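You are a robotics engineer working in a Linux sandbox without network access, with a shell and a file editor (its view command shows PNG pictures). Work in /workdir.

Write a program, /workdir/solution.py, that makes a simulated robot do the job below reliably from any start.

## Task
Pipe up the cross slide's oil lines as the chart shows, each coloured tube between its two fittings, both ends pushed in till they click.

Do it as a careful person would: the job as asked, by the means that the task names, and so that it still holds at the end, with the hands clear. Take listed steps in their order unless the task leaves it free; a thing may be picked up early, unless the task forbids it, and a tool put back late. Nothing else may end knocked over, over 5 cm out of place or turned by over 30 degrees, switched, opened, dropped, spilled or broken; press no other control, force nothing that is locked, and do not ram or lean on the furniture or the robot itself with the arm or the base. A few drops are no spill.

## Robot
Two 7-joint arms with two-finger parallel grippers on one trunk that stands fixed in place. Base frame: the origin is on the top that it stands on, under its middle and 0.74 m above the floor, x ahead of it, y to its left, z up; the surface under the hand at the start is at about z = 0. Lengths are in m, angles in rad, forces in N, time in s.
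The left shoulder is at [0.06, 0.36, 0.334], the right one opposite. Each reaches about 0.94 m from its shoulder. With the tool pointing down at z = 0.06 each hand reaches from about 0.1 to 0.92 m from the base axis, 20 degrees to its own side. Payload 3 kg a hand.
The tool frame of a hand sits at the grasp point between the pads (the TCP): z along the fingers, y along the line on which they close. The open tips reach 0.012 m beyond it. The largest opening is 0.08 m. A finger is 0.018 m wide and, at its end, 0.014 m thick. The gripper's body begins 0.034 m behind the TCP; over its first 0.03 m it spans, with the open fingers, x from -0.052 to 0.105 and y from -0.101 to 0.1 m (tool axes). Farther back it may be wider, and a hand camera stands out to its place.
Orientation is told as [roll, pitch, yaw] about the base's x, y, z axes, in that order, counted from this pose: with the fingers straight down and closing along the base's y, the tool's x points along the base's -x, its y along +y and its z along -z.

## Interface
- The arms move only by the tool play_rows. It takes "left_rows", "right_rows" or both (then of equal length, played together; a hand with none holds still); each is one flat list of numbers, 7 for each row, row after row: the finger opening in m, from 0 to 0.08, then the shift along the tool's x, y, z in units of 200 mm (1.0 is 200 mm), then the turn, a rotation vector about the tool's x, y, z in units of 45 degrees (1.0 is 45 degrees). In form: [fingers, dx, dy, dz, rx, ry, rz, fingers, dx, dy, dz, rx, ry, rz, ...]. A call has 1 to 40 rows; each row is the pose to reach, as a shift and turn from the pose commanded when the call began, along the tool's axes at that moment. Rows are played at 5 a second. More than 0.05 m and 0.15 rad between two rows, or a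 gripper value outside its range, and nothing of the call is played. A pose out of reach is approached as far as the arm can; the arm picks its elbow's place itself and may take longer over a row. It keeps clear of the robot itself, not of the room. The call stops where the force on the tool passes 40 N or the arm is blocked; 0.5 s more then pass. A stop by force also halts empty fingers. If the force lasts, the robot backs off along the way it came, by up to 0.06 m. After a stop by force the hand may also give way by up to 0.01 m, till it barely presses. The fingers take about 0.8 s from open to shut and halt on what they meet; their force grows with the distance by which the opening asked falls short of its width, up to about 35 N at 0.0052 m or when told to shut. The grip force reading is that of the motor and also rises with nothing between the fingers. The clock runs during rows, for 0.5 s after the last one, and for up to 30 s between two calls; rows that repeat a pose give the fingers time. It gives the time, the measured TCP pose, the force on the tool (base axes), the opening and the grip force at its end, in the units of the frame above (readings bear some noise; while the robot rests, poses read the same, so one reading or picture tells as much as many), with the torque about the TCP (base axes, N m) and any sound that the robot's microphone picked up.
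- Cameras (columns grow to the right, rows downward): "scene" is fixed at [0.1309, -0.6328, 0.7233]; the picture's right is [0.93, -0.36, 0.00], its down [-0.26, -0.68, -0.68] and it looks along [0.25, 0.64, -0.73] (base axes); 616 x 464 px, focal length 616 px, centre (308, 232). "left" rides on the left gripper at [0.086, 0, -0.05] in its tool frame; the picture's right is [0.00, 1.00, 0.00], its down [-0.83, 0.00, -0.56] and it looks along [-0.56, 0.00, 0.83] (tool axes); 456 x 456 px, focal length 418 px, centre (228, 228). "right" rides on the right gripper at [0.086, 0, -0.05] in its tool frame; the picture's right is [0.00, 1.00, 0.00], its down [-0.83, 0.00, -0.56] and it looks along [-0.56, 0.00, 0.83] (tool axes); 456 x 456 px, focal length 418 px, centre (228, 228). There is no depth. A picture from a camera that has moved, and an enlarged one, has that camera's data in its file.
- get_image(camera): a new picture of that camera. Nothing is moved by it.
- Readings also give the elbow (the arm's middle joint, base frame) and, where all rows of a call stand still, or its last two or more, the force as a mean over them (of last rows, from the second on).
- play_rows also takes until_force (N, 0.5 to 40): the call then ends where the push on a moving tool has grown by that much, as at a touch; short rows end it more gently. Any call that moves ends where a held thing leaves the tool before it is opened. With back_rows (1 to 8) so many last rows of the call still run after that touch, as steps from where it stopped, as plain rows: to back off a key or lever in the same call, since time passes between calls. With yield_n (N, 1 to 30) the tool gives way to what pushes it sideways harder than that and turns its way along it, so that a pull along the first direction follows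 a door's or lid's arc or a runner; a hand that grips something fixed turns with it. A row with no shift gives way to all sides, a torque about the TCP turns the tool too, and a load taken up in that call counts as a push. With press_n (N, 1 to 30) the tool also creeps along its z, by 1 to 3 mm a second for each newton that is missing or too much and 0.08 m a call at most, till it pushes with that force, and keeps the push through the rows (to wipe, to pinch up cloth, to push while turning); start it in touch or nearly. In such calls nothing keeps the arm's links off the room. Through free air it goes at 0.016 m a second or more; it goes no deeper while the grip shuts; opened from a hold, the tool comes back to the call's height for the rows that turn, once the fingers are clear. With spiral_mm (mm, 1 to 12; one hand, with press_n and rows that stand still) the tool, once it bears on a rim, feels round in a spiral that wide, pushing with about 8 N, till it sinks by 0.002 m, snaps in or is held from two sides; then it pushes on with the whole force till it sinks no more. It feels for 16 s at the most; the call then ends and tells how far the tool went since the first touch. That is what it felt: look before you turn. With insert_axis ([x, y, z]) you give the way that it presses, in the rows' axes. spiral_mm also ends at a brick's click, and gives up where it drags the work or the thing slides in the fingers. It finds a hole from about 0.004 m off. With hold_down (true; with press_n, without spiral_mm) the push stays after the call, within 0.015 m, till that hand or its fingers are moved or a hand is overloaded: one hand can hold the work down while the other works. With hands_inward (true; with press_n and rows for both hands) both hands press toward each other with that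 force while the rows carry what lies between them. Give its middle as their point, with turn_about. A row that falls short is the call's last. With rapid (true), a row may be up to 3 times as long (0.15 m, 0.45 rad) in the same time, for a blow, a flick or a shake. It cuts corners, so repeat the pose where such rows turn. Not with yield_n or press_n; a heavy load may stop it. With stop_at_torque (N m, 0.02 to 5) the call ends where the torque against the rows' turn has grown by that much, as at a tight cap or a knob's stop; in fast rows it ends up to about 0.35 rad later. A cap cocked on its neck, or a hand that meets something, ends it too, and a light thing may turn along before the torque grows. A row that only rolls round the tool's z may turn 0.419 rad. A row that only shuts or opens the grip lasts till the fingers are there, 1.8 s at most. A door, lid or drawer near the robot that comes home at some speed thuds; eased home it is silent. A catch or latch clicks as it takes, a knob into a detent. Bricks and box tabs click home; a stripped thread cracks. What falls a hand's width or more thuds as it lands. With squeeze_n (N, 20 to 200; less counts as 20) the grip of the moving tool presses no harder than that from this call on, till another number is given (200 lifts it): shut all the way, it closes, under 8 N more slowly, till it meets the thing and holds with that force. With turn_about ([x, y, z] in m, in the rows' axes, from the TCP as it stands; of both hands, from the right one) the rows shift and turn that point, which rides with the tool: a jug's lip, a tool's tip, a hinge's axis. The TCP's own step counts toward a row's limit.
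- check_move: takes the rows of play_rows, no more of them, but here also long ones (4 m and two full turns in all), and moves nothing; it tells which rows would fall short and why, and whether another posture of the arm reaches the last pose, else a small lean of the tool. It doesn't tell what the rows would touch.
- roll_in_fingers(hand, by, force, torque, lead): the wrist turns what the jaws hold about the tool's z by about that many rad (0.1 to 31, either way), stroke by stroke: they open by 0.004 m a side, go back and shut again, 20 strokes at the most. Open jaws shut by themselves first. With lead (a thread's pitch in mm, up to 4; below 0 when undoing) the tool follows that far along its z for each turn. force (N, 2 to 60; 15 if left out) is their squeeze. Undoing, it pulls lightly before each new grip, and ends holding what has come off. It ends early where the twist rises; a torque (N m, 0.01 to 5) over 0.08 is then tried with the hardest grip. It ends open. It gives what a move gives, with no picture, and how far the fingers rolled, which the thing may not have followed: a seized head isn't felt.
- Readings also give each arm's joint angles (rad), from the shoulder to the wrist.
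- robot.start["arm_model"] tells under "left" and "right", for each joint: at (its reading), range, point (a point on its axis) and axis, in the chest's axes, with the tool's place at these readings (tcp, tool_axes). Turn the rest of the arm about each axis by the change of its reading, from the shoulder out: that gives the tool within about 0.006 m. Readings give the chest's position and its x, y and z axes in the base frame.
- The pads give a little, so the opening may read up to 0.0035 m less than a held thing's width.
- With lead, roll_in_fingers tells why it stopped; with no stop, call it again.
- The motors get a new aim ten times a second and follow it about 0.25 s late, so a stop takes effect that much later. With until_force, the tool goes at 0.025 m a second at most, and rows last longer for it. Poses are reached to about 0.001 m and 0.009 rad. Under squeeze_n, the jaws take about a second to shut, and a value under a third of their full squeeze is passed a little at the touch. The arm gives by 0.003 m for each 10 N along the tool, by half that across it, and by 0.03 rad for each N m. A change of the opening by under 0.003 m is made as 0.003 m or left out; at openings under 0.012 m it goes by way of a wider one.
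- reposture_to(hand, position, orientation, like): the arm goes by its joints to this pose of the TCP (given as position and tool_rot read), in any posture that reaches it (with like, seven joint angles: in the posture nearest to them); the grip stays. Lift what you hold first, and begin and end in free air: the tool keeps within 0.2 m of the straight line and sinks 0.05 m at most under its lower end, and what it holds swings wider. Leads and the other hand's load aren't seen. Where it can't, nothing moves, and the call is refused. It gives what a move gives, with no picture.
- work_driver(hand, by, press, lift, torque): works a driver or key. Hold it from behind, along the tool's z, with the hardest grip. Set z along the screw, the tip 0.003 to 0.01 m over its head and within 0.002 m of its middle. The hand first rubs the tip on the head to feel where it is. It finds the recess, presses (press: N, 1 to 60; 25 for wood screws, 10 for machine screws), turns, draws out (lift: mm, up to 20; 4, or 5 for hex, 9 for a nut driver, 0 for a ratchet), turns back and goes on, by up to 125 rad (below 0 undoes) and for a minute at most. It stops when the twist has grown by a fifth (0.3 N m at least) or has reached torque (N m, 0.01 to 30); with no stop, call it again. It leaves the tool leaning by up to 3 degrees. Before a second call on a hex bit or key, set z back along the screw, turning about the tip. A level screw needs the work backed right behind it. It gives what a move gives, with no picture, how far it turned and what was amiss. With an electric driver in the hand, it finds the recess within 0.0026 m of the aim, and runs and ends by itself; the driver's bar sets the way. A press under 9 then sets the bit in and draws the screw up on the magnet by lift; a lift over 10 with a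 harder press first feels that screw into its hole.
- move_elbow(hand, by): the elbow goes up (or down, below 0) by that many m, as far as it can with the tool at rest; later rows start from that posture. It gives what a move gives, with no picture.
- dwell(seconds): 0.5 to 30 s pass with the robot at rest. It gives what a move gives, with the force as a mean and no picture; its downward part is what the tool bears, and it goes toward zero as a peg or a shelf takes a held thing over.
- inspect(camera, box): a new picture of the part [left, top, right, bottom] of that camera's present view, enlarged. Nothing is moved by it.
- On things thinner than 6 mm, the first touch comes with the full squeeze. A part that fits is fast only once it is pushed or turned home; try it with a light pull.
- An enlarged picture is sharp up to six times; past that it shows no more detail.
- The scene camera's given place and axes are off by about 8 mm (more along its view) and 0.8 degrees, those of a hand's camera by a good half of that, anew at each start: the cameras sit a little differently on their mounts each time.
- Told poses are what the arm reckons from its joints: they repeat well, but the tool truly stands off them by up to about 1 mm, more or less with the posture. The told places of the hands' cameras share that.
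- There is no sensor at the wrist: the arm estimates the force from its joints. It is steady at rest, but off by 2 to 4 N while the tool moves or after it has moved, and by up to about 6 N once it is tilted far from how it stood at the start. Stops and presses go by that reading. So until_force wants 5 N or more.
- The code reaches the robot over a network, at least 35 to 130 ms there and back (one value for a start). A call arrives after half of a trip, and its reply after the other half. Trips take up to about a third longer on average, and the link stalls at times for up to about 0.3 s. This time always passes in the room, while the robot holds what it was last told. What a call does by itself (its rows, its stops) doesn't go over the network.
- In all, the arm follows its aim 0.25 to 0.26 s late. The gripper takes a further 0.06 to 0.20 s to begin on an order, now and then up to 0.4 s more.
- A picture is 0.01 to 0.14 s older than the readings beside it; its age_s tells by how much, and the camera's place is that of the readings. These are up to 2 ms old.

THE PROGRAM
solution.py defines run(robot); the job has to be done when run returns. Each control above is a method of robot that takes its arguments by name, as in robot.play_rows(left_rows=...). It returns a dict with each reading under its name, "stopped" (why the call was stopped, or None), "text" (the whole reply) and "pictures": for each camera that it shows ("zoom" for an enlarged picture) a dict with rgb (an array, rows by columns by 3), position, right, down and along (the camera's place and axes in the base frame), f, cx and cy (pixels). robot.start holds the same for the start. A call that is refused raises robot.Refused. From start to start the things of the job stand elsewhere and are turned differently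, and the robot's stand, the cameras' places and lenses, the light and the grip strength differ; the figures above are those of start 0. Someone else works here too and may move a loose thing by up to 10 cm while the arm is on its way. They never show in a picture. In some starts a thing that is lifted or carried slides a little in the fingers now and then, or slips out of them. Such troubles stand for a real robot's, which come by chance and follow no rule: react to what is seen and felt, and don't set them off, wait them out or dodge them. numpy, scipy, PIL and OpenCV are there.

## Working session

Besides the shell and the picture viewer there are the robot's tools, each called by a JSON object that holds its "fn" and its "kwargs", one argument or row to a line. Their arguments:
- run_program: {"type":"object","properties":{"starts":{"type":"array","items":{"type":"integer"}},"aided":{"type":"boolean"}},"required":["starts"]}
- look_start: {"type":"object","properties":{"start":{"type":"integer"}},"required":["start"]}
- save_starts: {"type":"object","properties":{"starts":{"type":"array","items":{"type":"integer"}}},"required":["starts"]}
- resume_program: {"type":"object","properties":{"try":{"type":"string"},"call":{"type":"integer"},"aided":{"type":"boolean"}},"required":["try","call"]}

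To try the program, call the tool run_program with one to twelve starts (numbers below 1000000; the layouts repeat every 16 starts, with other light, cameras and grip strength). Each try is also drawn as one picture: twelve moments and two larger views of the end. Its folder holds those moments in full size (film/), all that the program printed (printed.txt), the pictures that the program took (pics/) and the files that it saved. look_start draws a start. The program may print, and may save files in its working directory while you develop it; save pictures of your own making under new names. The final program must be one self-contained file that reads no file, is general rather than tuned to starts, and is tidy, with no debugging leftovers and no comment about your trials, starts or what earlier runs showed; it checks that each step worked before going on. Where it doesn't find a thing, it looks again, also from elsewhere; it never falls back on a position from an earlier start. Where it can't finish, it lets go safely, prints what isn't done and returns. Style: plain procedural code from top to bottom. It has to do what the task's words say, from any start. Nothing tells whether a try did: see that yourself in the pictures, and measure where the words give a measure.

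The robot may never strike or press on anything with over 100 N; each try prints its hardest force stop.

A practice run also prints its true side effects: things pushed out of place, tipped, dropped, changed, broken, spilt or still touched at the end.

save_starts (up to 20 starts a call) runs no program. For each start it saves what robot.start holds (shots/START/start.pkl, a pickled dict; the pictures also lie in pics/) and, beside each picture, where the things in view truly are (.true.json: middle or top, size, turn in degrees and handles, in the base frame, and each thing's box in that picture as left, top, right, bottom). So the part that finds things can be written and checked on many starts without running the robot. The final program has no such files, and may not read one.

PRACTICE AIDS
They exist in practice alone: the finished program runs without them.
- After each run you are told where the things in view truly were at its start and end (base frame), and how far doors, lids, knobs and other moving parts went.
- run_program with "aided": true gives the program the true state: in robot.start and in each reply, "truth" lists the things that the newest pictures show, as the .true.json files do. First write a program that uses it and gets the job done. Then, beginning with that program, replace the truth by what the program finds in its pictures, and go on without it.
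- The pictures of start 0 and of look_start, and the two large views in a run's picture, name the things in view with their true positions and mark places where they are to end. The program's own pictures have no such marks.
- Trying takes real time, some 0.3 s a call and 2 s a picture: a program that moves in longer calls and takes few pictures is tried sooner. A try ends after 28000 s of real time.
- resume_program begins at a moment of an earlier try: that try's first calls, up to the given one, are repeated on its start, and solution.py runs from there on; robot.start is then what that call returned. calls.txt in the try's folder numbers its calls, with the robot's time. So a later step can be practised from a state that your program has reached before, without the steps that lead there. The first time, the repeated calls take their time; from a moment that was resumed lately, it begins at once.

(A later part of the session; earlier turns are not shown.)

View /workdir/dev/scenes0.png

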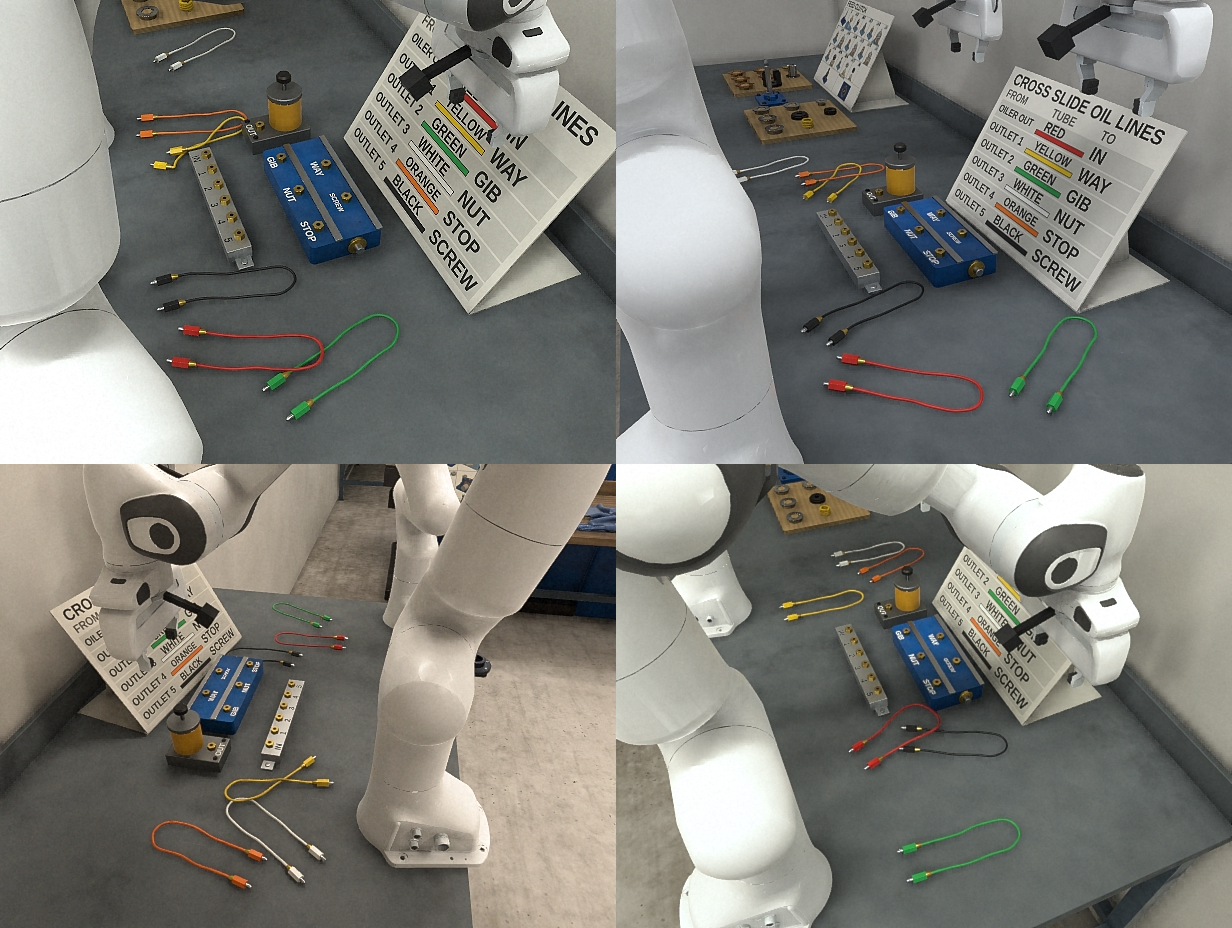

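View /workdir/dev/scenes1.png

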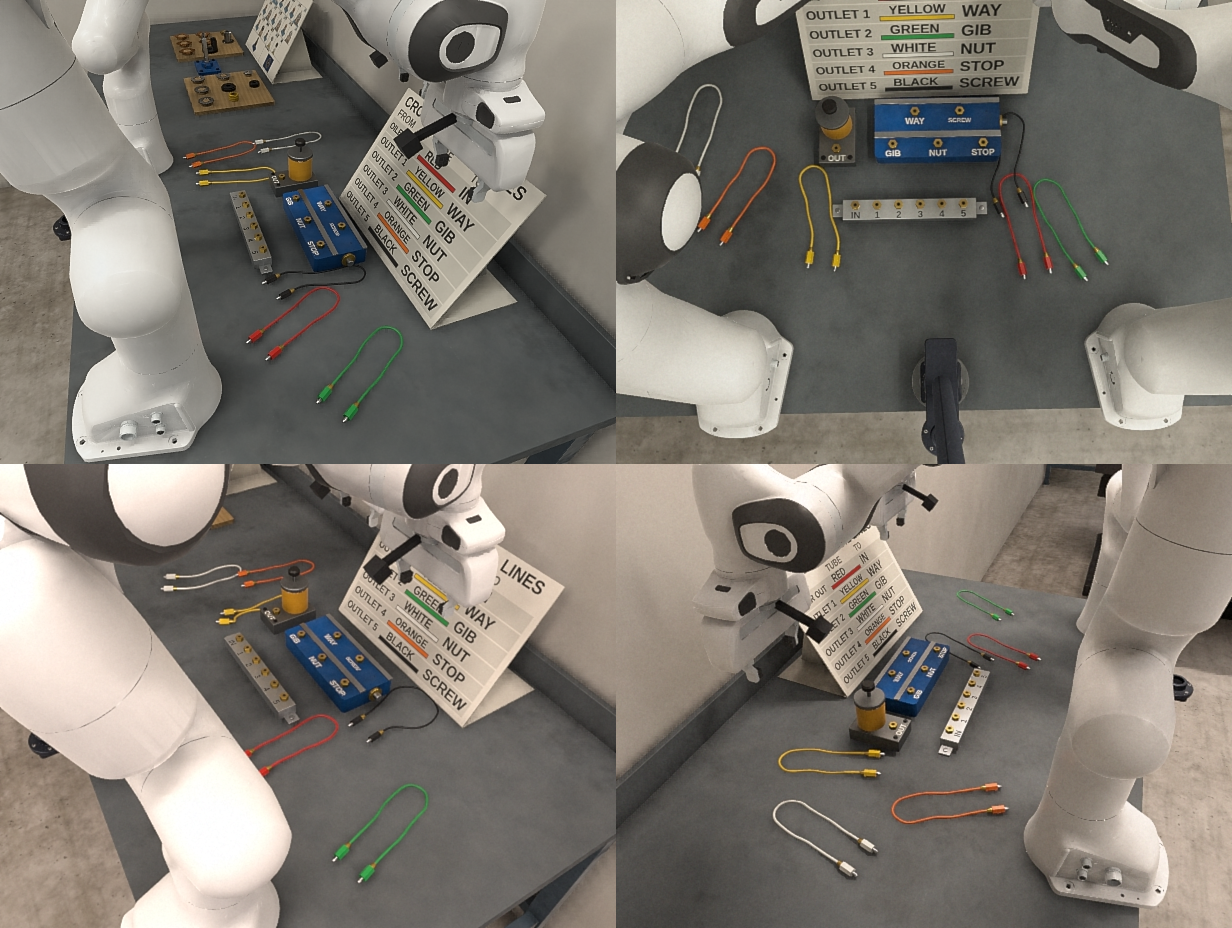

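View /workdir/dev/scenes2.png

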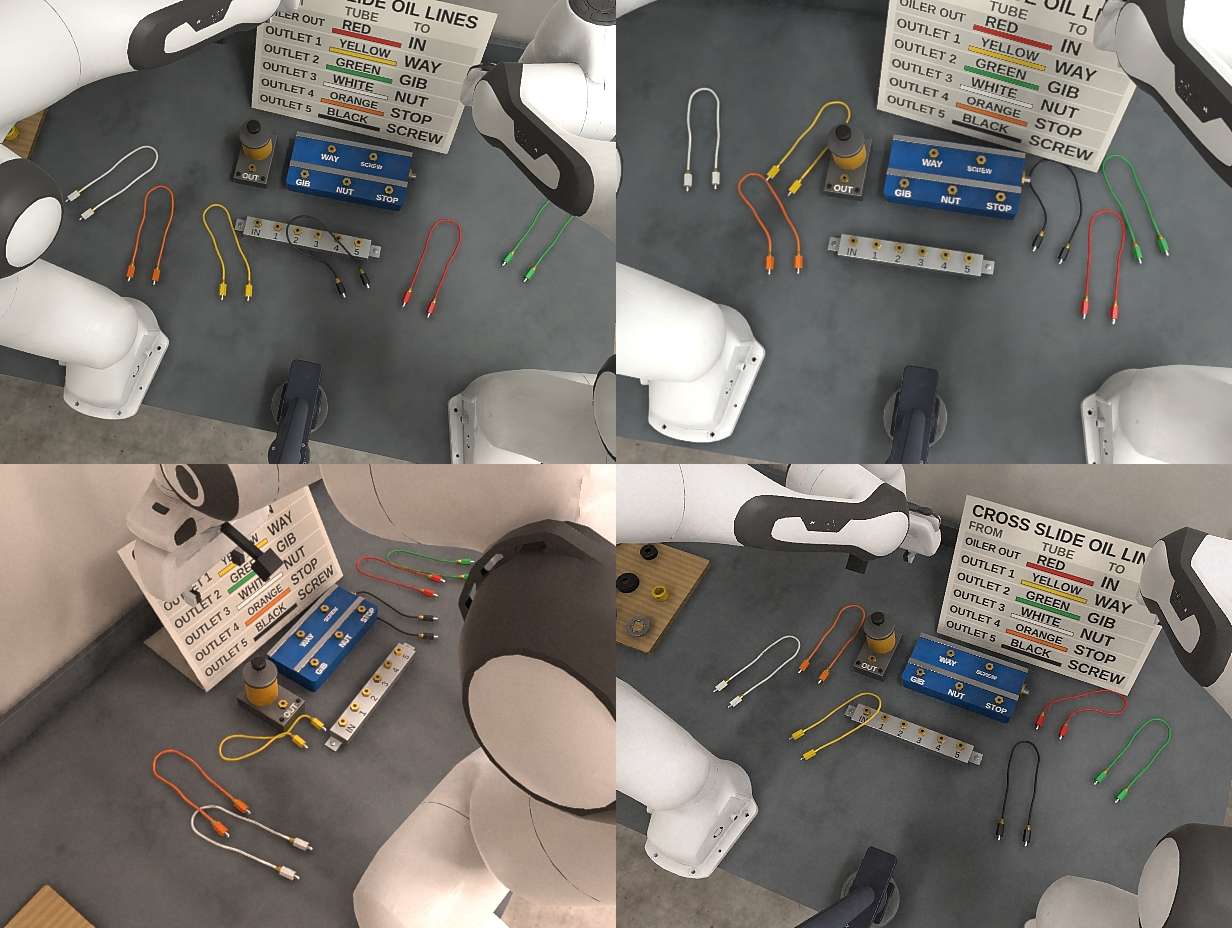

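View /workdir/dev/scenes3.png

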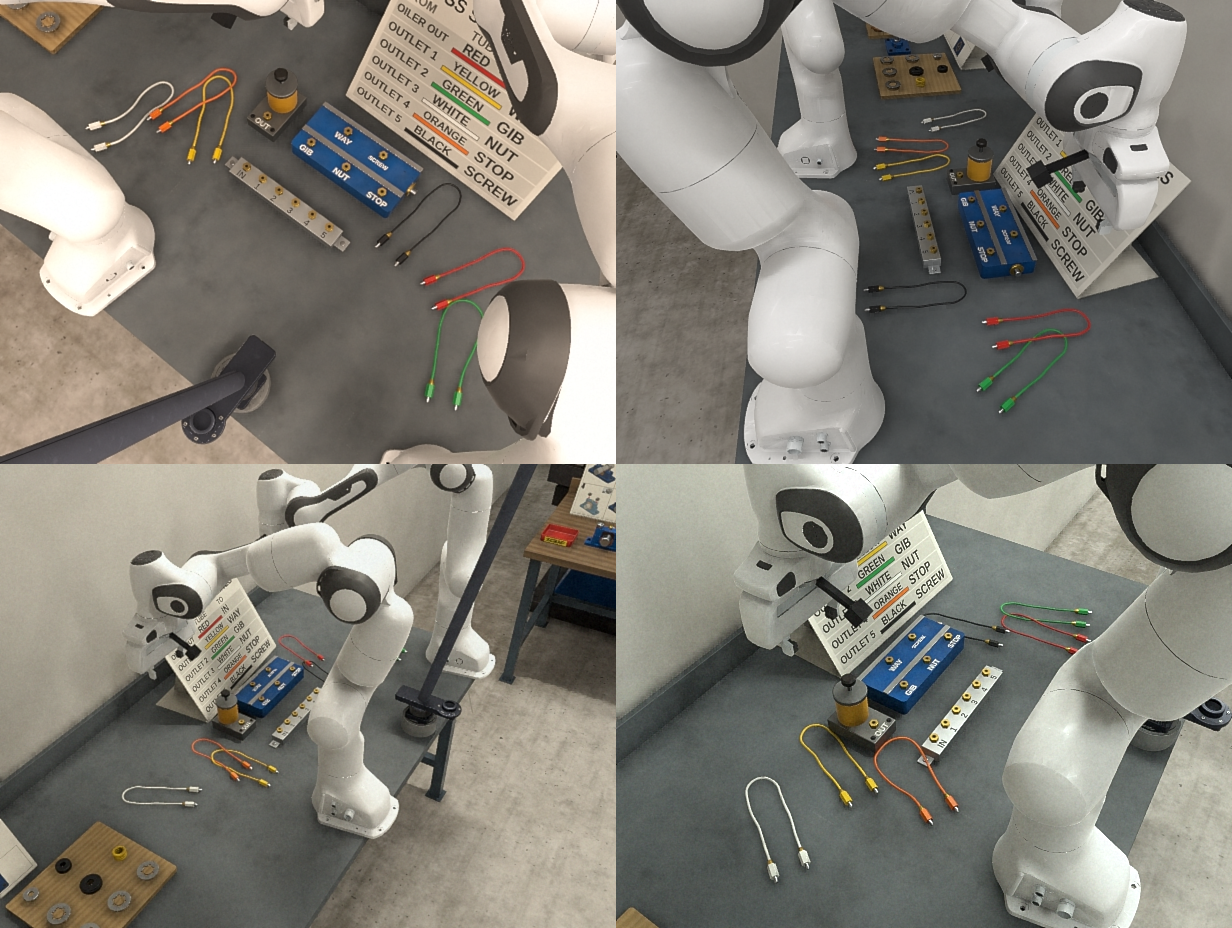

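```bash
cd /workdir; python3 -c "
import json,pickle
for s in range(16):
    d=pickle.load(open(f'shots/{s}/start.pkl','rb'))
    print('---',s,d['left_position'],d['left_tool_rot'],d['right_position'],d['right_tool_rot'],d['chest position'],d['chest axes'], d['arm_model']['left']['point'][0], d['arm_model']['right']['point'][0])
    print('   scene', d['pictures']['scene']['position'], d['pictures']['scene']['f'], d['pictures']['left']['f'],d['pictures']['right']['f'])
    names={}
    for c in ['scene','left','right']:
        for t in json.load(open(f'shots/{s}/pics/000_{c}.true.json'))['things']:
            names[(t['name'],tuple(t['centre']))]=t
    for k,t in names.items():
        if 'oil tube' in k[0]: continue
        print('   ',t['name'],t['centre'],t.get('yaw'),t.get('tilt'))
"
```

```text
--- 0 [0.5167, 0.3021, 0.3298] [0.0, 0.0, 0.0] [0.5617, -0.1094, 0.2481] [0.0, 0.0, 0.0] [0.0, 0.0001, 0.334] [[1.0, 0.0, 0.0], [0.0, 1.0, 0.0], [0.0, 0.0, 1.0]] [0.06, 0.36, 0.0] [0.06, -0.36, 0.0]
   scene [ 0.1309 -0.6328  0.7233] 616.5 418.2 418.2
    red tube end [0.163, -0.126, 0.006] -120.0 90
    red tube end [0.139, -0.17, 0.006] -120.0 90
    yellow tube end [0.227, 0.252, 0.009] -110.0 79
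    yellow tube end [0.192, 0.226, 0.006] -122.0 90
    green tube end [0.244, -0.24, 0.006] -72.0 90
    green tube end [0.259, -0.288, 0.006] -72.0 90
    white tube end [0.262, 0.57, 0.006] -63.0 90
    white tube end [0.285, 0.526, 0.006] -63.0 90
    orange tube end [0.196, 0.371, 0.006] -102.0 90
    orange tube end [0.186, 0.322, 0.006] -102.0 90
--- 1 [0.6228, 0.1965, 0.2949] [0.0, 0.0, 0.0] [0.5546, -0.296, 0.3448] [0.0, 0.0, 0.0] [-0.0002, -0.0, 0.3341] [[1.0, 0.0, 0.0], [0.0, 1.0, 0.0], [0.0, 0.0, 1.0]] [0.06, 0.36, 0.0] [0.06, -0.36, 0.0]
   scene [ 0.0685 -0.8125  0.5417] 574.4 418.2 418.2
    red tube end [0.229, -0.233, 0.006] -127.0 90
    red tube end [0.199, -0.272, 0.006] -127.0 90
    yellow tube end [0.306, 0.29, 0.006] -46.0 90
    yellow tube end [0.347, 0.256, 0.006] -43.0 90
    green tube end [0.405, -0.368, 0.006] -57.0 90
    green tube end [0.432, -0.41, 0.006] -57.0 90
    white tube end [0.175, 0.475, 0.006] -73.0 90
    white tube end [0.19, 0.427, 0.006] -73.0 90
    orange tube end [0.323, 0.4, 0.006] -89.0 90
    orange tube end [0.325, 0.351, 0.006] -87.0 89
--- 2 [0.4802, 0.2959, 0.2675] [0.0, 0.0, 0.0] [0.6683, -0.1158, 0.3498] [0.0, 0.0, 0.0] [0.0001, -0.0001, 0.3341] [[1.0, 0.0, 0.0], [0.0, 1.0, 0.0], [0.0, 0.0, 1.0]] [0.06, 0.36, 0.0] [0.06, -0.36, 0.0]
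   scene [0.1185 0.8578 0.6699] 449.5 418.2 418.2
    red tube end [0.238, -0.162, 0.006] -90.0 90
    red tube end [0.238, -0.212, 0.006] -90.0 90
    yellow tube end [0.201, 0.309, 0.006] 99.0 90
    yellow tube end [0.238, 0.263, 0.007] 144.0 93
    green tube end [0.317, -0.269, 0.006] -118.0 90
    green tube end [0.294, -0.313, 0.006] -118.0 90
    white tube end [0.212, 0.499, 0.006] -125.0 90
    white tube end [0.188, 0.456, 0.006] -122.0 90
    orange tube end [0.294, 0.528, 0.006] -104.0 90
    orange tube end [0.282, 0.479, 0.006] -104.0 90
--- 3 [0.4944, 0.1831, 0.3014] [0.0, 0.0, 0.002] [0.526, -0.3008, 0.2716] [-0.001, 0.0, 0.002] [0.0002, -0.0, 0.3341] [[1.0, 0.0, 0.0], [0.0, 1.0, 0.0], [0.0, 0.0, 1.0]] [0.06, 0.36, 0.0] [0.06, -0.36, 0.0]
   scene [ 0.1318 -0.7298  0.7817] 510.9 418.2 418.2
    red tube end [0.243, -0.152, 0.006] -73.0 90
    red tube end [0.258, -0.2, 0.006] -73.0 90
    yellow tube end [0.212, 0.317, 0.006] -89.0 90
    yellow tube end [0.213, 0.267, 0.006] -89.0 90
    green tube end [0.258, -0.378, 0.006] -94.0 90
    green tube end [0.255, -0.428, 0.006] -94.0 90
    white tube end [0.387, 0.486, 0.006] -88.0 90
    white tube end [0.389, 0.436, 0.006] -88.0 90
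    orange tube end [0.429, 0.387, 0.006] -70.0 90
    orange tube end [0.446, 0.34, 0.006] -70.0 90
--- 4 [0.6614, 0.058, 0.2687] [0.0, 0.0, 0.0] [0.5157, -0.3345, 0.3109] [-0.002, 0.002, 0.004] [-0.0, 0.0001, 0.3339] [[1.0, 0.0, 0.0], [0.0, 1.0, 0.0], [0.0, 0.0, 1.0]] [0.06, 0.36, 0.0] [0.06, -0.36, 0.0]
   scene [ 0.124  -0.8226  0.6974] 468.8 418.2 418.2
    red tube end [0.205, -0.293, 0.006] -62.0 90
    red tube end [0.228, -0.337, 0.006] -62.0 90
    yellow tube end [0.2, 0.258, 0.006] -98.0 90
    yellow tube end [0.192, 0.208, 0.006] -98.0 90
    green tube end [0.283, -0.437, 0.006] -56.0 90
    green tube end [0.31, -0.478, 0.006] -56.0 90
    white tube end [0.374, 0.366, 0.006] -84.0 91
    white tube end [0.378, 0.316, 0.006] -84.0 90
    orange tube end [0.176, 0.35, 0.006] -78.0 90
    orange tube end [0.187, 0.302, 0.006] -78.0 90
--- 5 [0.6409, 0.221, 0.2583] [0.0, 0.0, 0.0] [0.5762, -0.2417, 0.2571] [0.0, 0.0, 0.0] [-0.0001, -0.0002, 0.334] [[1.0, 0.0, 0.0], [0.0, 1.0, 0.0], [0.0, 0.0, 1.0]] [0.06, 0.36, 0.0] [0.06, -0.36, 0.0]
   scene [0.0751 0.0358 1.1277] 609.3 418.2 418.2
    red tube end [0.198, -0.157, 0.006] -78.0 90
    red tube end [0.208, -0.206, 0.006] -78.0 90
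    yellow tube end [0.226, 0.238, 0.006] -98.0 90
    yellow tube end [0.219, 0.188, 0.006] -98.0 90
    green tube end [0.19, -0.265, 0.006] -55.0 90
    green tube end [0.219, -0.306, 0.006] -55.0 90
    white tube end [0.386, 0.457, 0.006] -105.0 90
    orange tube end [0.295, 0.437, 0.006] -122.0 90
    orange tube end [0.269, 0.394, 0.006] -122.0 90
    black tube end [0.314, -0.119, 0.006] -68.0 90
--- 6 [0.6048, 0.1446, 0.2496] [-0.001, 0.0, 0.004] [0.4786, -0.2085, 0.3149] [0.0, 0.0, 0.0] [0.0, 0.0001, 0.3339] [[1.0, 0.0, 0.0], [0.0, 1.0, 0.0], [0.0, 0.0, 1.0]] [0.06, 0.36, 0.0] [0.06, -0.36, 0.0]
   scene [-0.0012 -0.6924  0.7759] 539.0 418.2 418.2
    red tube end [0.198, -0.122, 0.006] -79.0 90
    red tube end [0.207, -0.171, 0.006] -79.0 90
    yellow tube end [0.347, 0.271, 0.006] -107.0 90
    yellow tube end [0.324, 0.245, 0.006] -118.0 90
    green tube end [0.246, -0.367, 0.006] -73.0 90
    green tube end [0.261, -0.415, 0.006] -73.0 90
    white tube end [0.281, 0.474, 0.006] -117.0 90
    white tube end [0.259, 0.43, 0.006] -117.0 90
    orange tube end [0.441, 0.397, 0.006] -98.0 90
    orange tube end [0.434, 0.348, 0.006] -98.0 90
--- 7 [0.5518, 0.3829, 0.2737] [0.0, 0.0, -0.001] [0.584, -0.1491, 0.2828] [0.0, -0.002, -0.002] [0.0, -0.0002, 0.334] [[1.0, 0.0, 0.0], [0.0, 1.0, 0.0], [0.0, 0.0, 1.0]] [0.06, 0.36, 0.0] [0.06, -0.36, 0.0]
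   scene [0.1369 0.856  0.695 ] 472.9 418.2 418.2
    red tube end [0.228, -0.098, 0.006] -111.0 90
    red tube end [0.21, -0.144, 0.006] -111.0 90
    yellow tube end [0.429, 0.342, 0.006] -74.0 90
    yellow tube end [0.442, 0.294, 0.006] -74.0 90
    green tube end [0.346, -0.299, 0.006] -123.0 90
    green tube end [0.319, -0.341, 0.006] -123.0 90
    white tube end [0.377, 0.532, 0.006] -104.0 90
    white tube end [0.365, 0.483, 0.006] -104.0 90
    orange tube end [0.183, 0.338, 0.006] -62.0 90
    orange tube end [0.207, 0.294, 0.006] -62.0 90
--- 8 [0.5718, 0.2136, 0.3343] [0.0, 0.0, 0.0] [0.4998, -0.2523, 0.2846] [0.0, 0.0, 0.0] [-0.0001, -0.0001, 0.3341] [[1.0, 0.0, 0.0], [0.0, 1.0, 0.0], [0.0, 0.0, 1.0]] [0.06, 0.36, 0.0] [0.06, -0.36, 0.0]
   scene [ 0.0065 -0.0198  1.1359] 599.4 418.2 418.2
    red tube end [0.236, -0.16, 0.006] -102.0 90
    red tube end [0.226, -0.209, 0.006] -102.0 90
    yellow tube end [0.18, 0.19, 0.006] -81.0 90
    yellow tube end [0.188, 0.14, 0.006] -81.0 90
    green tube end [0.352, -0.342, 0.006] -118.0 90
    green tube end [0.329, -0.387, 0.006] -118.0 90
    white tube end [0.308, 0.53, 0.006] -129.0 90
    white tube end [0.277, 0.491, 0.006] -129.0 90
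    orange tube end [0.18, 0.374, 0.006] -87.0 90
    orange tube end [0.183, 0.324, 0.006] -87.0 90
--- 9 [0.6108, 0.27, 0.3314] [0.0, 0.0, 0.0] [0.4884, -0.2507, 0.346] [0.0, 0.0, 0.0] [-0.0001, -0.0001, 0.334] [[1.0, 0.0, 0.0], [0.0, 1.0, 0.0], [0.0, 0.0, 1.0]] [0.06, 0.36, 0.0] [0.06, -0.36, 0.0]
   scene [ 0.0277 -0.0134  1.0633] 622.8 418.2 418.2
    red tube end [0.22, -0.258, 0.006] -91.0 90
    red tube end [0.219, -0.308, 0.006] -91.0 90
    yellow tube end [0.38, 0.321, 0.006] -116.0 90
    yellow tube end [0.357, 0.276, 0.006] -116.0 90
    green tube end [0.33, -0.341, 0.006] -71.0 90
    green tube end [0.35, -0.385, 0.006] -65.0 90
    white tube end [0.34, 0.47, 0.006] -77.0 90
    white tube end [0.352, 0.421, 0.006] -77.0 90
    orange tube end [0.214, 0.291, 0.006] -80.0 90
    orange tube end [0.223, 0.241, 0.006] -80.0 90
--- 10 [0.4932, 0.2239, 0.3449] [0.0, 0.002, 0.002] [0.4916, -0.2548, 0.282] [0.0, 0.0, 0.0] [-0.0, 0.0001, 0.3342] [[1.0, 0.0, 0.0], [0.0, 1.0, 0.0], [0.0, 0.0, 1.0]] [0.06, 0.36, 0.0] [0.06, -0.36, 0.0]
   scene [0.089  0.5834 0.8429] 521.1 418.2 418.2
    red tube end [0.353, -0.249, 0.006] -81.0 90
    red tube end [0.361, -0.298, 0.006] -81.0 90
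    yellow tube end [0.367, 0.217, 0.006] -98.0 90
    yellow tube end [0.361, 0.168, 0.006] -98.0 90
    green tube end [0.305, -0.345, 0.006] -57.0 90
    green tube end [0.332, -0.387, 0.006] -57.0 90
    white tube end [0.245, 0.416, 0.006] -79.0 90
    white tube end [0.255, 0.367, 0.006] -79.0 90
    orange tube end [0.377, 0.423, 0.006] -95.0 88
    orange tube end [0.373, 0.373, 0.006] -95.0 90
--- 11 [0.5283, 0.1829, 0.2765] [0.0, 0.0, -0.002] [0.5275, -0.3334, 0.3228] [0.0, 0.0, 0.0] [-0.0001, 0.0, 0.3342] [[1.0, 0.0, 0.0], [0.0, 1.0, 0.0], [0.0, 0.0, 1.0]] [0.06, 0.36, 0.0] [0.06, -0.36, 0.0]
   scene [-0.0257 -0.1266  1.067 ] 555.0 418.2 418.2
    red tube end [0.435, -0.179, 0.006] -94.0 90
    red tube end [0.431, -0.229, 0.006] -94.0 90
    yellow tube end [0.23, 0.264, 0.006] -126.0 90
    yellow tube end [0.2, 0.224, 0.006] -126.0 90
    green tube end [0.366, -0.321, 0.006] -113.0 90
    green tube end [0.346, -0.367, 0.006] -113.0 90
    white tube end [0.267, 0.463, 0.006] -114.0 90
    white tube end [0.247, 0.417, 0.006] -114.0 90
    orange tube end [0.373, 0.323, 0.006] -97.0 90
    orange tube end [0.367, 0.273, 0.006] -97.0 90
--- 12 [0.4786, 0.3084, 0.2966] [-0.002, 0.0, 0.0] [0.6202, -0.073, 0.3484] [0.0, 0.0, 0.0] [0.0, -0.0, 0.334] [[1.0, 0.0, 0.0], [0.0, 1.0, 0.0], [0.0, 0.0, 1.0]] [0.06, 0.36, 0.0] [0.06, -0.36, 0.0]
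   scene [ 0.005  -0.124   1.0921] 596.8 418.2 418.2
    red tube end [0.358, -0.156, 0.006] -120.0 90
    red tube end [0.333, -0.2, 0.006] -120.0 90
    yellow tube end [0.277, 0.361, 0.006] -63.0 90
    yellow tube end [0.31, 0.322, 0.006] -66.0 90
    green tube end [0.192, -0.269, 0.006] -68.0 90
    green tube end [0.211, -0.315, 0.006] -68.0 90
    white tube end [0.208, 0.557, 0.006] -123.0 90
    white tube end [0.18, 0.516, 0.006] -123.0 90
    orange tube end [0.302, 0.48, 0.006] -102.0 90
    orange tube end [0.292, 0.445, 0.006] -104.0 90
--- 13 [0.5214, 0.2035, 0.2468] [0.0, 0.0, 0.0] [0.4694, -0.2419, 0.2942] [0.0, 0.0, 0.0] [0.0001, -0.0002, 0.3341] [[1.0, 0.0, 0.0], [0.0, 1.0, 0.0], [0.0, 0.0, 1.0]] [0.06, 0.36, 0.0] [0.06, -0.36, 0.0]
   scene [ 0.1281 -0.7474  0.7752] 482.2 418.2 418.2
    red tube end [0.35, -0.232, 0.006] -91.0 90
    red tube end [0.355, -0.285, 0.006] -87.0 88
    yellow tube end [0.189, 0.288, 0.006] -79.0 90
    yellow tube end [0.199, 0.239, 0.006] -79.0 90
    green tube end [0.304, -0.356, 0.006] -58.0 90
    green tube end [0.331, -0.398, 0.006] -58.0 90
    white tube end [0.348, 0.491, 0.006] -74.0 90
    white tube end [0.362, 0.443, 0.006] -74.0 90
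    orange tube end [0.207, 0.415, 0.006] -100.0 90
    orange tube end [0.198, 0.366, 0.006] -100.0 90
--- 14 [0.4814, 0.4687, 0.3511] [-0.002, -0.002, 0.0] [0.5272, -0.0629, 0.3395] [0.0, 0.0, -0.001] [0.0, 0.0, 0.3341] [[1.0, 0.0, 0.0], [0.0, 1.0, 0.0], [0.0, 0.0, 1.0]] [0.06, 0.36, 0.0] [0.06, -0.36, 0.0]
   scene [-0.4617  1.3068  1.2776] 637.4 418.2 418.2
    red tube end [0.427, -0.08, 0.006] -110.0 90
    red tube end [0.41, -0.127, 0.006] -110.0 90
    yellow tube end [0.255, 0.421, 0.006] -88.0 90
    yellow tube end [0.263, 0.369, 0.006] -96.0 90
    white tube end [0.377, 0.58, 0.006] -63.0 90
    white tube end [0.4, 0.535, 0.006] -63.0 90
    orange tube end [0.336, 0.443, 0.007] -108.0 87
    orange tube end [0.332, 0.393, 0.006] -99.0 89
    oil line chart [0.649, 0.111, 0.133] -84.0 0
--- 15 [0.4687, 0.3548, 0.2951] [0.0, 0.0, 0.0] [0.5993, -0.1029, 0.3127] [0.002, 0.0, 0.0] [0.0, -0.0001, 0.3339] [[1.0, 0.0, 0.0], [0.0, 1.0, 0.0], [0.0, 0.0, 1.0]] [0.06, 0.36, 0.0] [0.06, -0.36, 0.0]
   scene [-0.0142  0.8122  0.8335] 572.7 418.2 418.2
    red tube end [0.198, -0.128, 0.006] -90.0 90
    red tube end [0.201, -0.178, 0.006] -88.0 90
    yellow tube end [0.386, 0.426, 0.006] -115.0 90
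    yellow tube end [0.365, 0.381, 0.006] -115.0 90
    green tube end [0.221, -0.222, 0.006] -70.0 90
    green tube end [0.233, -0.268, 0.006] -68.0 90
    white tube end [0.4, 0.592, 0.006] -122.0 90
    white tube end [0.374, 0.549, 0.006] -122.0 90
    orange tube end [0.252, 0.383, 0.006] -118.0 90
    orange tube end [0.229, 0.338, 0.006] -118.0 90
```

{"fn": "look_start", "kwargs": {
  "start": 5
}}

```text
t: 0.0
left_position: [0.6409, 0.221, 0.2583]
left_tool_rot: [0.0, 0.0, 0.0]
left_ft_force: [0.0, 0.0, 0.0]
left_ft_torque: [0.0, 0.0, 0.0]
left_gripper_width: 0.08
left_gripper_force: 0.0
left_joint angles: [0.152, 0.222, 0.087, 1.977, -0.024, 0.942, 0.25]
left_elbow: [0.207, 0.33, 0.624]
right_position: [0.5762, -0.2417, 0.2571]
right_tool_rot: [0.0, 0.0, 0.0]
right_ft_force: [0.0, 0.0, 0.0]
right_ft_torque: [0.0, 0.0, 0.0]
right_gripper_width: 0.08
right_gripper_force: 0.0
right_joint angles: [0.134, 0.037, 0.091, 2.229, -0.005, 0.876, 0.229]
right_elbow: [0.1521, -0.34, 0.6469]
chest position: [-0.0001, -0.0002, 0.334]
chest axes: [[1.0, 0.0, 0.0], [0.0, 1.0, 0.0], [0.0, 0.0, 1.0]]
pictures: runs/002_start5/pics/000_scene.png, runs/002_start5/pics/000_right.png, runs/002_start5/pics/000_left.png
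```

View /workdir/runs/002_start5/pics/000_scene.png

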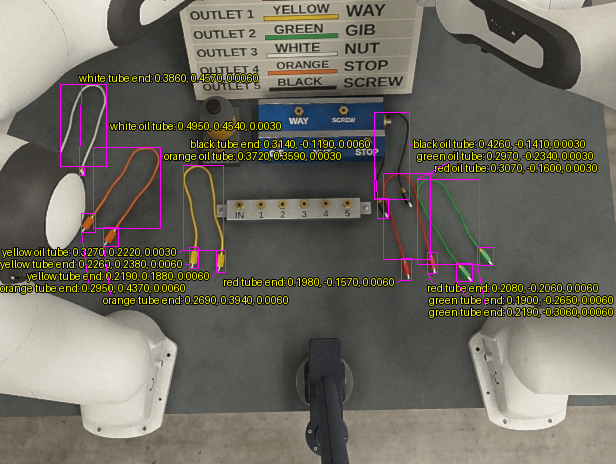

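```bash
cd /workdir; cat shots/14/pics/000_scene.true.json | python3 -c "
import json,sys
for t in json.load(sys.stdin)['things']: print(t)"; ls runs/*
```

```text
{'name': 'red oil tube', 'centre': [0.518, -0.14, 0.003], 'corners': [[0.444, -0.086, 0.006], [0.427, -0.133, 0.006], [0.576, -0.182, 0.002], [0.586, -0.143, 0.002]], 'top_z': 0.006, 'box': [279, 171, 317, 197]}
{'name': 'red tube end', 'centre': [0.427, -0.08, 0.006], 'size': [0.014, 0.012, 0.04], 'yaw': -110.0, 'tilt': 90, 'foot_top_z': [0.0, 0.012], 'box': [305, 196, 313, 203]}
{'name': 'red tube end', 'centre': [0.41, -0.127, 0.006], 'size': [0.014, 0.012, 0.04], 'yaw': -110.0, 'tilt': 90, 'foot_top_z': [0.0, 0.012], 'box': [316, 190, 325, 197]}
{'name': 'yellow oil tube', 'centre': [0.365, 0.397, 0.003], 'corners': [[0.43, 0.421, 0.007], [0.273, 0.422, 0.006], [0.281, 0.367, 0.006], [0.434, 0.384, 0.003]], 'top_z': 0.007, 'box': [211, 285, 267, 317]}
{'name': 'yellow tube end', 'centre': [0.255, 0.421, 0.006], 'size': [0.014, 0.012, 0.04], 'yaw': -88.0, 'tilt': 90, 'foot_top_z': [0.0, 0.012], 'box': [257, 315, 271, 323]}
{'name': 'yellow tube end', 'centre': [0.263, 0.369, 0.006], 'size': [0.014, 0.012, 0.04], 'yaw': -96.0, 'tilt': 90, 'foot_top_z': [0.0, 0.012], 'box': [266, 301, 279, 309]}
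{'name': 'white oil tube', 'centre': [0.483, 0.606, 0.003], 'corners': [[0.536, 0.656, 0.002], [0.393, 0.588, 0.006], [0.416, 0.543, 0.006], [0.553, 0.625, 0.002]], 'top_z': 0.006, 'box': [122, 322, 186, 341]}
{'name': 'white tube end', 'centre': [0.377, 0.58, 0.006], 'size': [0.014, 0.012, 0.04], 'yaw': -63.0, 'tilt': 90, 'foot_top_z': [0.0, 0.012], 'box': [182, 338, 198, 343]}
{'name': 'white tube end', 'centre': [0.4, 0.535, 0.006], 'size': [0.014, 0.012, 0.04], 'yaw': -63.0, 'tilt': 90, 'foot_top_z': [0.0, 0.012], 'box': [186, 323, 202, 328]}
{'name': 'orange oil tube', 'centre': [0.439, 0.4, 0.004], 'corners': [[0.353, 0.437, 0.008], [0.35, 0.39, 0.006], [0.505, 0.376, 0.003], [0.508, 0.413, 0.002]], 'top_z': 0.008, 'box': [192, 275, 241, 308]}
{'name': 'orange tube end', 'centre': [0.336, 0.443, 0.007], 'size': [0.014, 0.012, 0.04], 'yaw': -108.0, 'tilt': 87, 'foot_top_z': [-0.001, 0.014], 'box': [230, 307, 240, 317]}
{'name': 'orange tube end', 'centre': [0.332, 0.393, 0.006], 'size': [0.014, 0.012, 0.04], 'yaw': -99.0, 'tilt': 89, 'foot_top_z': [0.0, 0.012], 'box': [241, 297, 252, 305]}
{'name': 'black oil tube', 'centre': [0.37, -0.06, 0.003], 'corners': [[0.277, -0.026, 0.006], [0.293, -0.073, 0.006], [0.443, -0.092, 0.002], [0.446, -0.072, 0.003]], 'top_z': 0.006, 'box': [302, 197, 329, 219]}
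{'name': 'oil line chart', 'centre': [0.649, 0.111, 0.133], 'size': [0.42, 0.193, 0.265], 'yaw': -84.0, 'tilt': 0, 'foot_top_z': [0.0, 0.265], 'box': [156, 114, 276, 259]}
pics
```

```bash
cd /workdir; cat > dev/lib0.py <<'EOF'
import numpy as np, cv2, json, os, pickle
from scipy.spatial.transform import Rotation as Rot
R0=np.diag([-1.,1.,-1.])
S={}
def rpy(r,p,y): return Rot.from_euler('xyz',[r,p,y]).as_matrix()@R0
def note(r):
    S['last']=r
    for h in ('left','right'):
        if h+'_position' in r:
            S[h]=(np.array(r[h+'_position'],float),rpy(*r[h+'_tool_rot']))
    return r
def rows_to(h,poses,grip,step=0.04,turn=0.13):
    p0,Ra=S[h]; out=[]; pc,Rc=p0,Ra
    for p,R in poses:
        p=np.array(p,float)
        rv=Rot.from_matrix(Rc.T@R).as_rotvec()
        n=max(1,int(np.ceil(max(np.linalg.norm(p-pc)/step,np.linalg.norm(rv)/turn))))
        for i in range(1,n+1):
            pi=pc+(p-pc)*i/n; Ri=Rc@Rot.from_rotvec(rv*i/n).as_matrix()
            out.append([grip,*(Ra.T@(pi-p0)/0.2),*(Rot.from_matrix(Ra.T@Ri).as_rotvec()/(np.pi/4))])
        pc,Rc=p,R
    return out
def move(robot,h,p,R,grip=0.08,step=0.04,turn=0.13,hold=1,**kw):
    while True:
        rows=rows_to(h,[(p,R)],grip,step,turn)
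        more=len(rows)>38
        rows=rows[:38]
        if not more: rows+= [rows[-1]]*hold
        r=note(robot.play_rows(**{h+'_rows':[float(v) for row in rows for v in row]},**kw))
        if r['stopped']: print('STOPPED',r['stopped'])
        if not more or r['stopped']: break
    print(h,'at',np.round(S[h][0],4),'err',np.round(S[h][0]-p,4),'rot err',round(np.linalg.norm(Rot.from_matrix(S[h][1].T@R).as_rotvec()),3),'F',r[h+'_ft_force'],'w',r[h+'_gripper_width'],'q',r[h+'_joint angles'])
    return r
def look_R(along,yaw_dir):
    """tool rotation with camera axis 'along'; image down toward yaw_dir"""
    a=np.array(along,float);a/=np.linalg.norm(a)
    d=np.array(yaw_dir,float);d-=a*(d@a);d/=np.linalg.norm(d)
    C=np.c_[np.cross(d,a),d,a]
    Ct=np.c_[[0,1,0],[-0.8262,0,-0.5634],[-0.5634,0,0.8262]]
    return C@Ct.T
def cam_pose(eye,target,down):
    R=look_R(np.array(target,float)-eye,down)
    return np.array(eye,float)-R@np.array([0.086,0,-0.05]),R
EOF
cat dev/lib0.py > solution.py; cat >> solution.py <<'EOF'
def run(robot):
    note(robot.start)
    print(os.getcwd(), os.listdir('.'), os.path.exists('/workdir/dev'))
    print([m for m in dir(robot) if not m.startswith('_')])
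    for t in robot.start.get('truth',[]): print(t)
    move(robot,'left',[0.45,0.45,0.35],R0)
    p,R=cam_pose([0.36,0.04,0.42],[0.39,0.04,0],[1,0,0])
    r=move(robot,'right',p,R)
    print(r['text']); print(r.keys(), r['pictures'].keys())
    r=robot.get_image(camera='right')
    print(r['text']); print(r.keys(), r['pictures'].keys())
    for t in r.get('truth',[]): print(t)
    p,R=cam_pose([0.15,0.04,0.25],[0.39,0.04,0.03],[1,0,0])
    r=move(robot,'right',p,R)
    r=robot.get_image(camera='right')
    for t in r.get('truth',[]): print(t)
    r=robot.inspect(camera='right',box=[150,80,300,230])
    print(r['text']); print({k:v for k,v in r['pictures']['zoom'].items() if k!='rgb'},r['pictures']['zoom']['rgb'].shape)
    p,R=cam_pose([0.2,-0.18,0.16],[0.2,-0.18,0.0],[1,0,0])
    r=move(robot,'right',p,R)
    r=robot.get_image(camera='right')
    r=robot.inspect(camera='right',box=[128,128,328,328])
    robot.get_image(camera='scene')
EOF
```

```text
(no output)
```

{"fn": "run_program", "kwargs": {
  "starts": [5],
  "aided": true
}}

```text
start 5: the program ran to its end; ended at 10 s after 10 calls; force stops 0; side effects: none; picture: runs/003_start5/film.png
truly, at the start (base frame, m): red oil tube middle [0.307, -0.16, 0.003]; red tube end middle [0.198, -0.157, 0.006], turned -78.0 degrees; red tube end middle [0.208, -0.206, 0.006], turned -78.0 degrees; yellow oil tube middle [0.327, 0.222, 0.003]; yellow tube end middle [0.226, 0.238, 0.006], turned -98.0 degrees; yellow tube end middle [0.219, 0.188, 0.006], turned -98.0 degrees; green oil tube middle [0.297, -0.234, 0.003]; green tube end middle [0.19, -0.265, 0.006], turned -55.0 degrees; green tube end middle [0.219, -0.306, 0.006], turned -55.0 degrees; white oil tube middle [0.495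, 0.454, 0.003]; white tube end middle [0.386, 0.457, 0.006], turned -105.0 degrees; orange oil tube middle [0.372, 0.359, 0.003]; orange tube end middle [0.295, 0.437, 0.006], turned -122.0 degrees; orange tube end middle [0.269, 0.394, 0.006], turned -122.0 degrees; black oil tube middle [0.426, -0.141, 0.003]; black tube end middle [0.314, -0.119, 0.006], turned -68.0 degrees
truly, at the end (base frame, m): red oil tube middle [0.307, -0.16, 0.003]; red tube end middle [0.198, -0.157, 0.006], turned -78.0 degrees; red tube end middle [0.208, -0.206, 0.006], turned -78.0 degrees; yellow oil tube middle [0.327, 0.222, 0.003]; yellow tube end middle [0.226, 0.238, 0.006], turned -98.0 degrees; yellow tube end middle [0.219, 0.188, 0.006], turned -98.0 degrees; green oil tube middle [0.297, -0.234, 0.003]; green tube end middle [0.19, -0.265, 0.006], turned -55.0 degrees; green tube end middle [0.219, -0.306, 0.006], turned -55.0 degrees; white oil tube middle [0.495, 0.454, 0.003]; white tube end middle [0.399, 0.505, 0.006], turned -105.0 degrees; white tube end middle [0.386, 0.457, 0.006], turned -105.0 degrees; orange oil tube middle [0.372, 0.359, 0.003]; orange tube end middle [0.295, 0.437, 0.006], turned -122.0 degrees; orange tube end middle [0.269, 0.394, 0.006], turned -122.0 degrees; black oil tube middle [0.426, -0.141, 0.003]
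ube', 'centre': [0.327, 0.222, 0.003], 'corners': [[0.391, 0.256, 0.002], [0.244, 0.235, 0.006], [0.237, 0.186, 0.006], [0.398, 0.218, 0.002]], 'top_z': 0.006}
{'name': 'yellow tube end', 'centre': [0.226, 0.238, 0.006], 'size': [0.014, 0.012, 0.04], 'yaw': -98.0, 'tilt': 90, 'foot_top_z': [0.0, 0.012]}
{'name': 'yellow tube end', 'centre': [0.219, 0.188, 0.006], 'size': [0.014, 0.012, 0.04], 'yaw': -98.0, 'tilt': 90, 'foot_top_z': [0.0, 0.012]}
{'name': 'green oil tube', 'centre': [0.297, -0.234, 0.003], 'corners': [[0.353, -0.188, 0.002], [0.204, -0.255, 0.006], [0.233, -0.296, 0.006], [0.367, -0.219, 0.002]], 'top_z': 0.006}
{'name': 'green tube end', 'centre': [0.19, -0.265, 0.006], 'size': [0.014, 0.012, 0.04], 'yaw': -55.0, 'tilt': 90, 'foot_top_z': [0.0, 0.012]}
{'name': 'green tube end', 'centre': [0.219, -0.306, 0.006], 'size': [0.014, 0.012, 0.04], 'yaw': -55.0, 'tilt': 90, 'foot_top_z': [0.0, 0.012]}
{'name': 'white oil tube', 'centre': [0.495, 0.454, 0.003], 'corners': [[0.417, 0.5, 0.006], [0.404, 0.452, 0.006], [0.56, 0.42, 0.002], [0.568, 0.454, 0.002]], 'top_z': 0.006}
{'name': 'white tube end', 'centre': [0.386, 0.457, 0.006], 'size': [0.014, 0.012, 0.04], 'yaw': -105.0, 'tilt': 90, 'foot_top_z': [0.0, 0.012]}
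{'name': 'orange oil tube', 'centre': [0.372, 0.359, 0.003], 'corners': [[0.311, 0.427, 0.006], [0.284, 0.385, 0.006], [0.424, 0.31, 0.002], [0.44, 0.344, 0.002]], 'top_z': 0.006}
{'name': 'orange tube end', 'centre': [0.295, 0.437, 0.006], 'size': [0.014, 0.012, 0.04], 'yaw': -122.0, 'tilt': 90, 'foot_top_z': [0.0, 0.012]}
{'name': 'orange tube end', 'centre': [0.269, 0.394, 0.006], 'size': [0.014, 0.012, 0.04], 'yaw': -122.0, 'tilt': 90, 'foot_top_z': [0.0, 0.012]}
{'name': 'black oil tube', 'centre': [0.426, -0.141, 0.003], 'corners': [[0.331, -0.112, 0.006], [0.35, -0.158, 0.006], [0.49, -0.171, 0.002], [0.499, -0.136, 0.002]], 'top_z': 0.006}
{'name': 'black tube end', 'centre': [0.314, -0.119, 0.006], 'size': [0.014, 0.012, 0.04], 'yaw': -68.0, 'tilt': 90, 'foot_top_z': [0.0, 0.012]}
3.04 times; it has an f, cx and cy of its own
{'position': array([0.1483, 0.0393, 0.2518]), 'right': array([-1.0e-04,  1.0e+00,  5.5e-03]), 'down': array([ 0.6761, -0.004 ,  0.7368]), 'along': array([ 0.7368,  0.0038, -0.6761]), 'f': 1271.3, 'cx': 237.1, 'cy': 449.9, 'age_s': 0.02} (456, 456, 3)
right at [ 0.2438 -0.1808  0.071 ] err [ 0.0009 -0.0008  0.0008] rot err 0.007 F [0.8, -1.1, 0.0] w 0.08 q [0.478, 0.075, 0.134, 2.82, 0.45, 0.805, 0.215]
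```

```bash
cd /workdir; ls -R runs/003_start5; grep -v "^{'name" runs/003_start5/printed.txt; cat runs/003_start5/calls.txt
```

```text
runs/003_start5:
calls.txt
film
film.png
pics
printed.txt
solution.py

runs/003_start5/film:
00_0s.png
01_0s.png
02_5s.png
03_5s.png
04_5s.png
05_5s.png
06_10s.png
07_10s.png
08_10s.png
09_10s.png
10_10s.png
11_10s.png

runs/003_start5/pics:
000_left.json
000_left.png
000_right.json
000_right.png
000_scene.json
000_scene.png
004_right.json
004_right.png
006_right.json
006_right.png
007_zoom.json
007_zoom.png
009_right.json
009_right.png
010_zoom.json
010_zoom.png
011_scene.json
011_scene.png
/workdir/runs/003_start5 ['.link', 'solution.py', 'printed.txt', 'pics'] True
['Refused', 'start']
left at [0.4494 0.4503 0.3495] err [-0.0006  0.0003 -0.0005] rot err 0.0 F [1.4, -0.1, 0.7] w 0.08 q [-0.07, -0.473, -0.145, 2.498, -0.073, 1.112, -0.168]
right at [0.4087 0.0398 0.3337] err [-0.0005 -0.0002  0.0002] rot err 0.002 F [-0.1, -1.9, 0.5] w 0.08 q [0.4, 0.195, 0.351, 1.81, 0.286, 1.545, 0.693]
t: 5.1
left_position: [0.4497, 0.4502, 0.3495]
left_tool_rot: [0.0, 0.0, 0.0]
left_ft_force: [0.9, -0.1, 1.0]
left_ft_torque: [0.04, 0.17, -0.08]
left_gripper_width: 0.08
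left_gripper_force: 0.0
left_joint angles: [-0.07, -0.473, -0.145, 2.498, -0.073, 1.112, -0.166]
left_elbow: [-0.0121, 0.3671, 0.6532]
right_position: [0.4087, 0.0398, 0.3337]
right_tool_rot: [-0.002, 0.527, -0.002]
right_ft_force: [-0.1, -1.9, 0.5]
right_ft_torque: [0.26, -0.07, 0.01]
right_gripper_width: 0.08
right_gripper_force: 0.2
right_joint angles: [0.4, 0.195, 0.351, 1.81, 0.286, 1.545, 0.693]
right_elbow: [0.1759, -0.28, 0.6289]
right joints allow a turn about the tool's z of: [1.396, -4.363]
chest position: [-0.0001, -0.0002, 0.334]
chest axes: [[1.0, 0.0001, 0.0], [-0.0001, 1.0, 0.0], [0.0, 0.0, 1.0]]
dict_keys(['stopped', 'text', 't', 'left_position', 'left_tool_rot', 'left_ft_force', 'left_ft_torque', 'left_gripper_width', 'left_gripper_force', 'left_joint angles', 'left_elbow', 'right_position', 'right_tool_rot', 'right_ft_force', 'right_ft_torque', 'right_gripper_width', 'right_gripper_force', 'right_joint angles', 'right_elbow', "right joints allow a turn about the tool's z of", 'chest position', 'chest axes', 'truth', 'pictures']) dict_keys([])
taken
dict_keys(['stopped', 'text', 'taken', 'truth', 'pictures']) dict_keys(['right'])
right at [0.2447 0.0397 0.221 ] err [-0.0004 -0.0003  0.    ] rot err 0.005 F [-0.3, -1.9, 0.6] w 0.08 q [0.529, -0.227, 0.672, 2.625, -0.124, 0.609, 1.292]
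3.04 times; it has an f, cx and cy of its own
{'position': array([0.1483, 0.0393, 0.2518]), 'right': array([-1.0e-04,  1.0e+00,  5.5e-03]), 'down': array([ 0.6761, -0.004 ,  0.7368]), 'along': array([ 0.7368,  0.0038, -0.6761]), 'f': 1271.3, 'cx': 237.1, 'cy': 449.9, 'age_s': 0.02} (456, 456, 3)
right at [ 0.2438 -0.1808  0.071 ] err [ 0.0009 -0.0008  0.0008] rot err 0.007 F [0.8, -1.1, 0.0] w 0.08 q [0.478, 0.075, 0.134, 2.82, 0.45, 0.805, 0.215]
1 2.5 s play_rows
2 5.1 s play_rows
3 5.1 s get_image
4 7.1 s play_rows
5 7.1 s get_image
6 7.2 s inspect
7 9.3 s play_rows
8 9.4 s get_image
9 9.4 s inspect
10 9.5 s get_image
```

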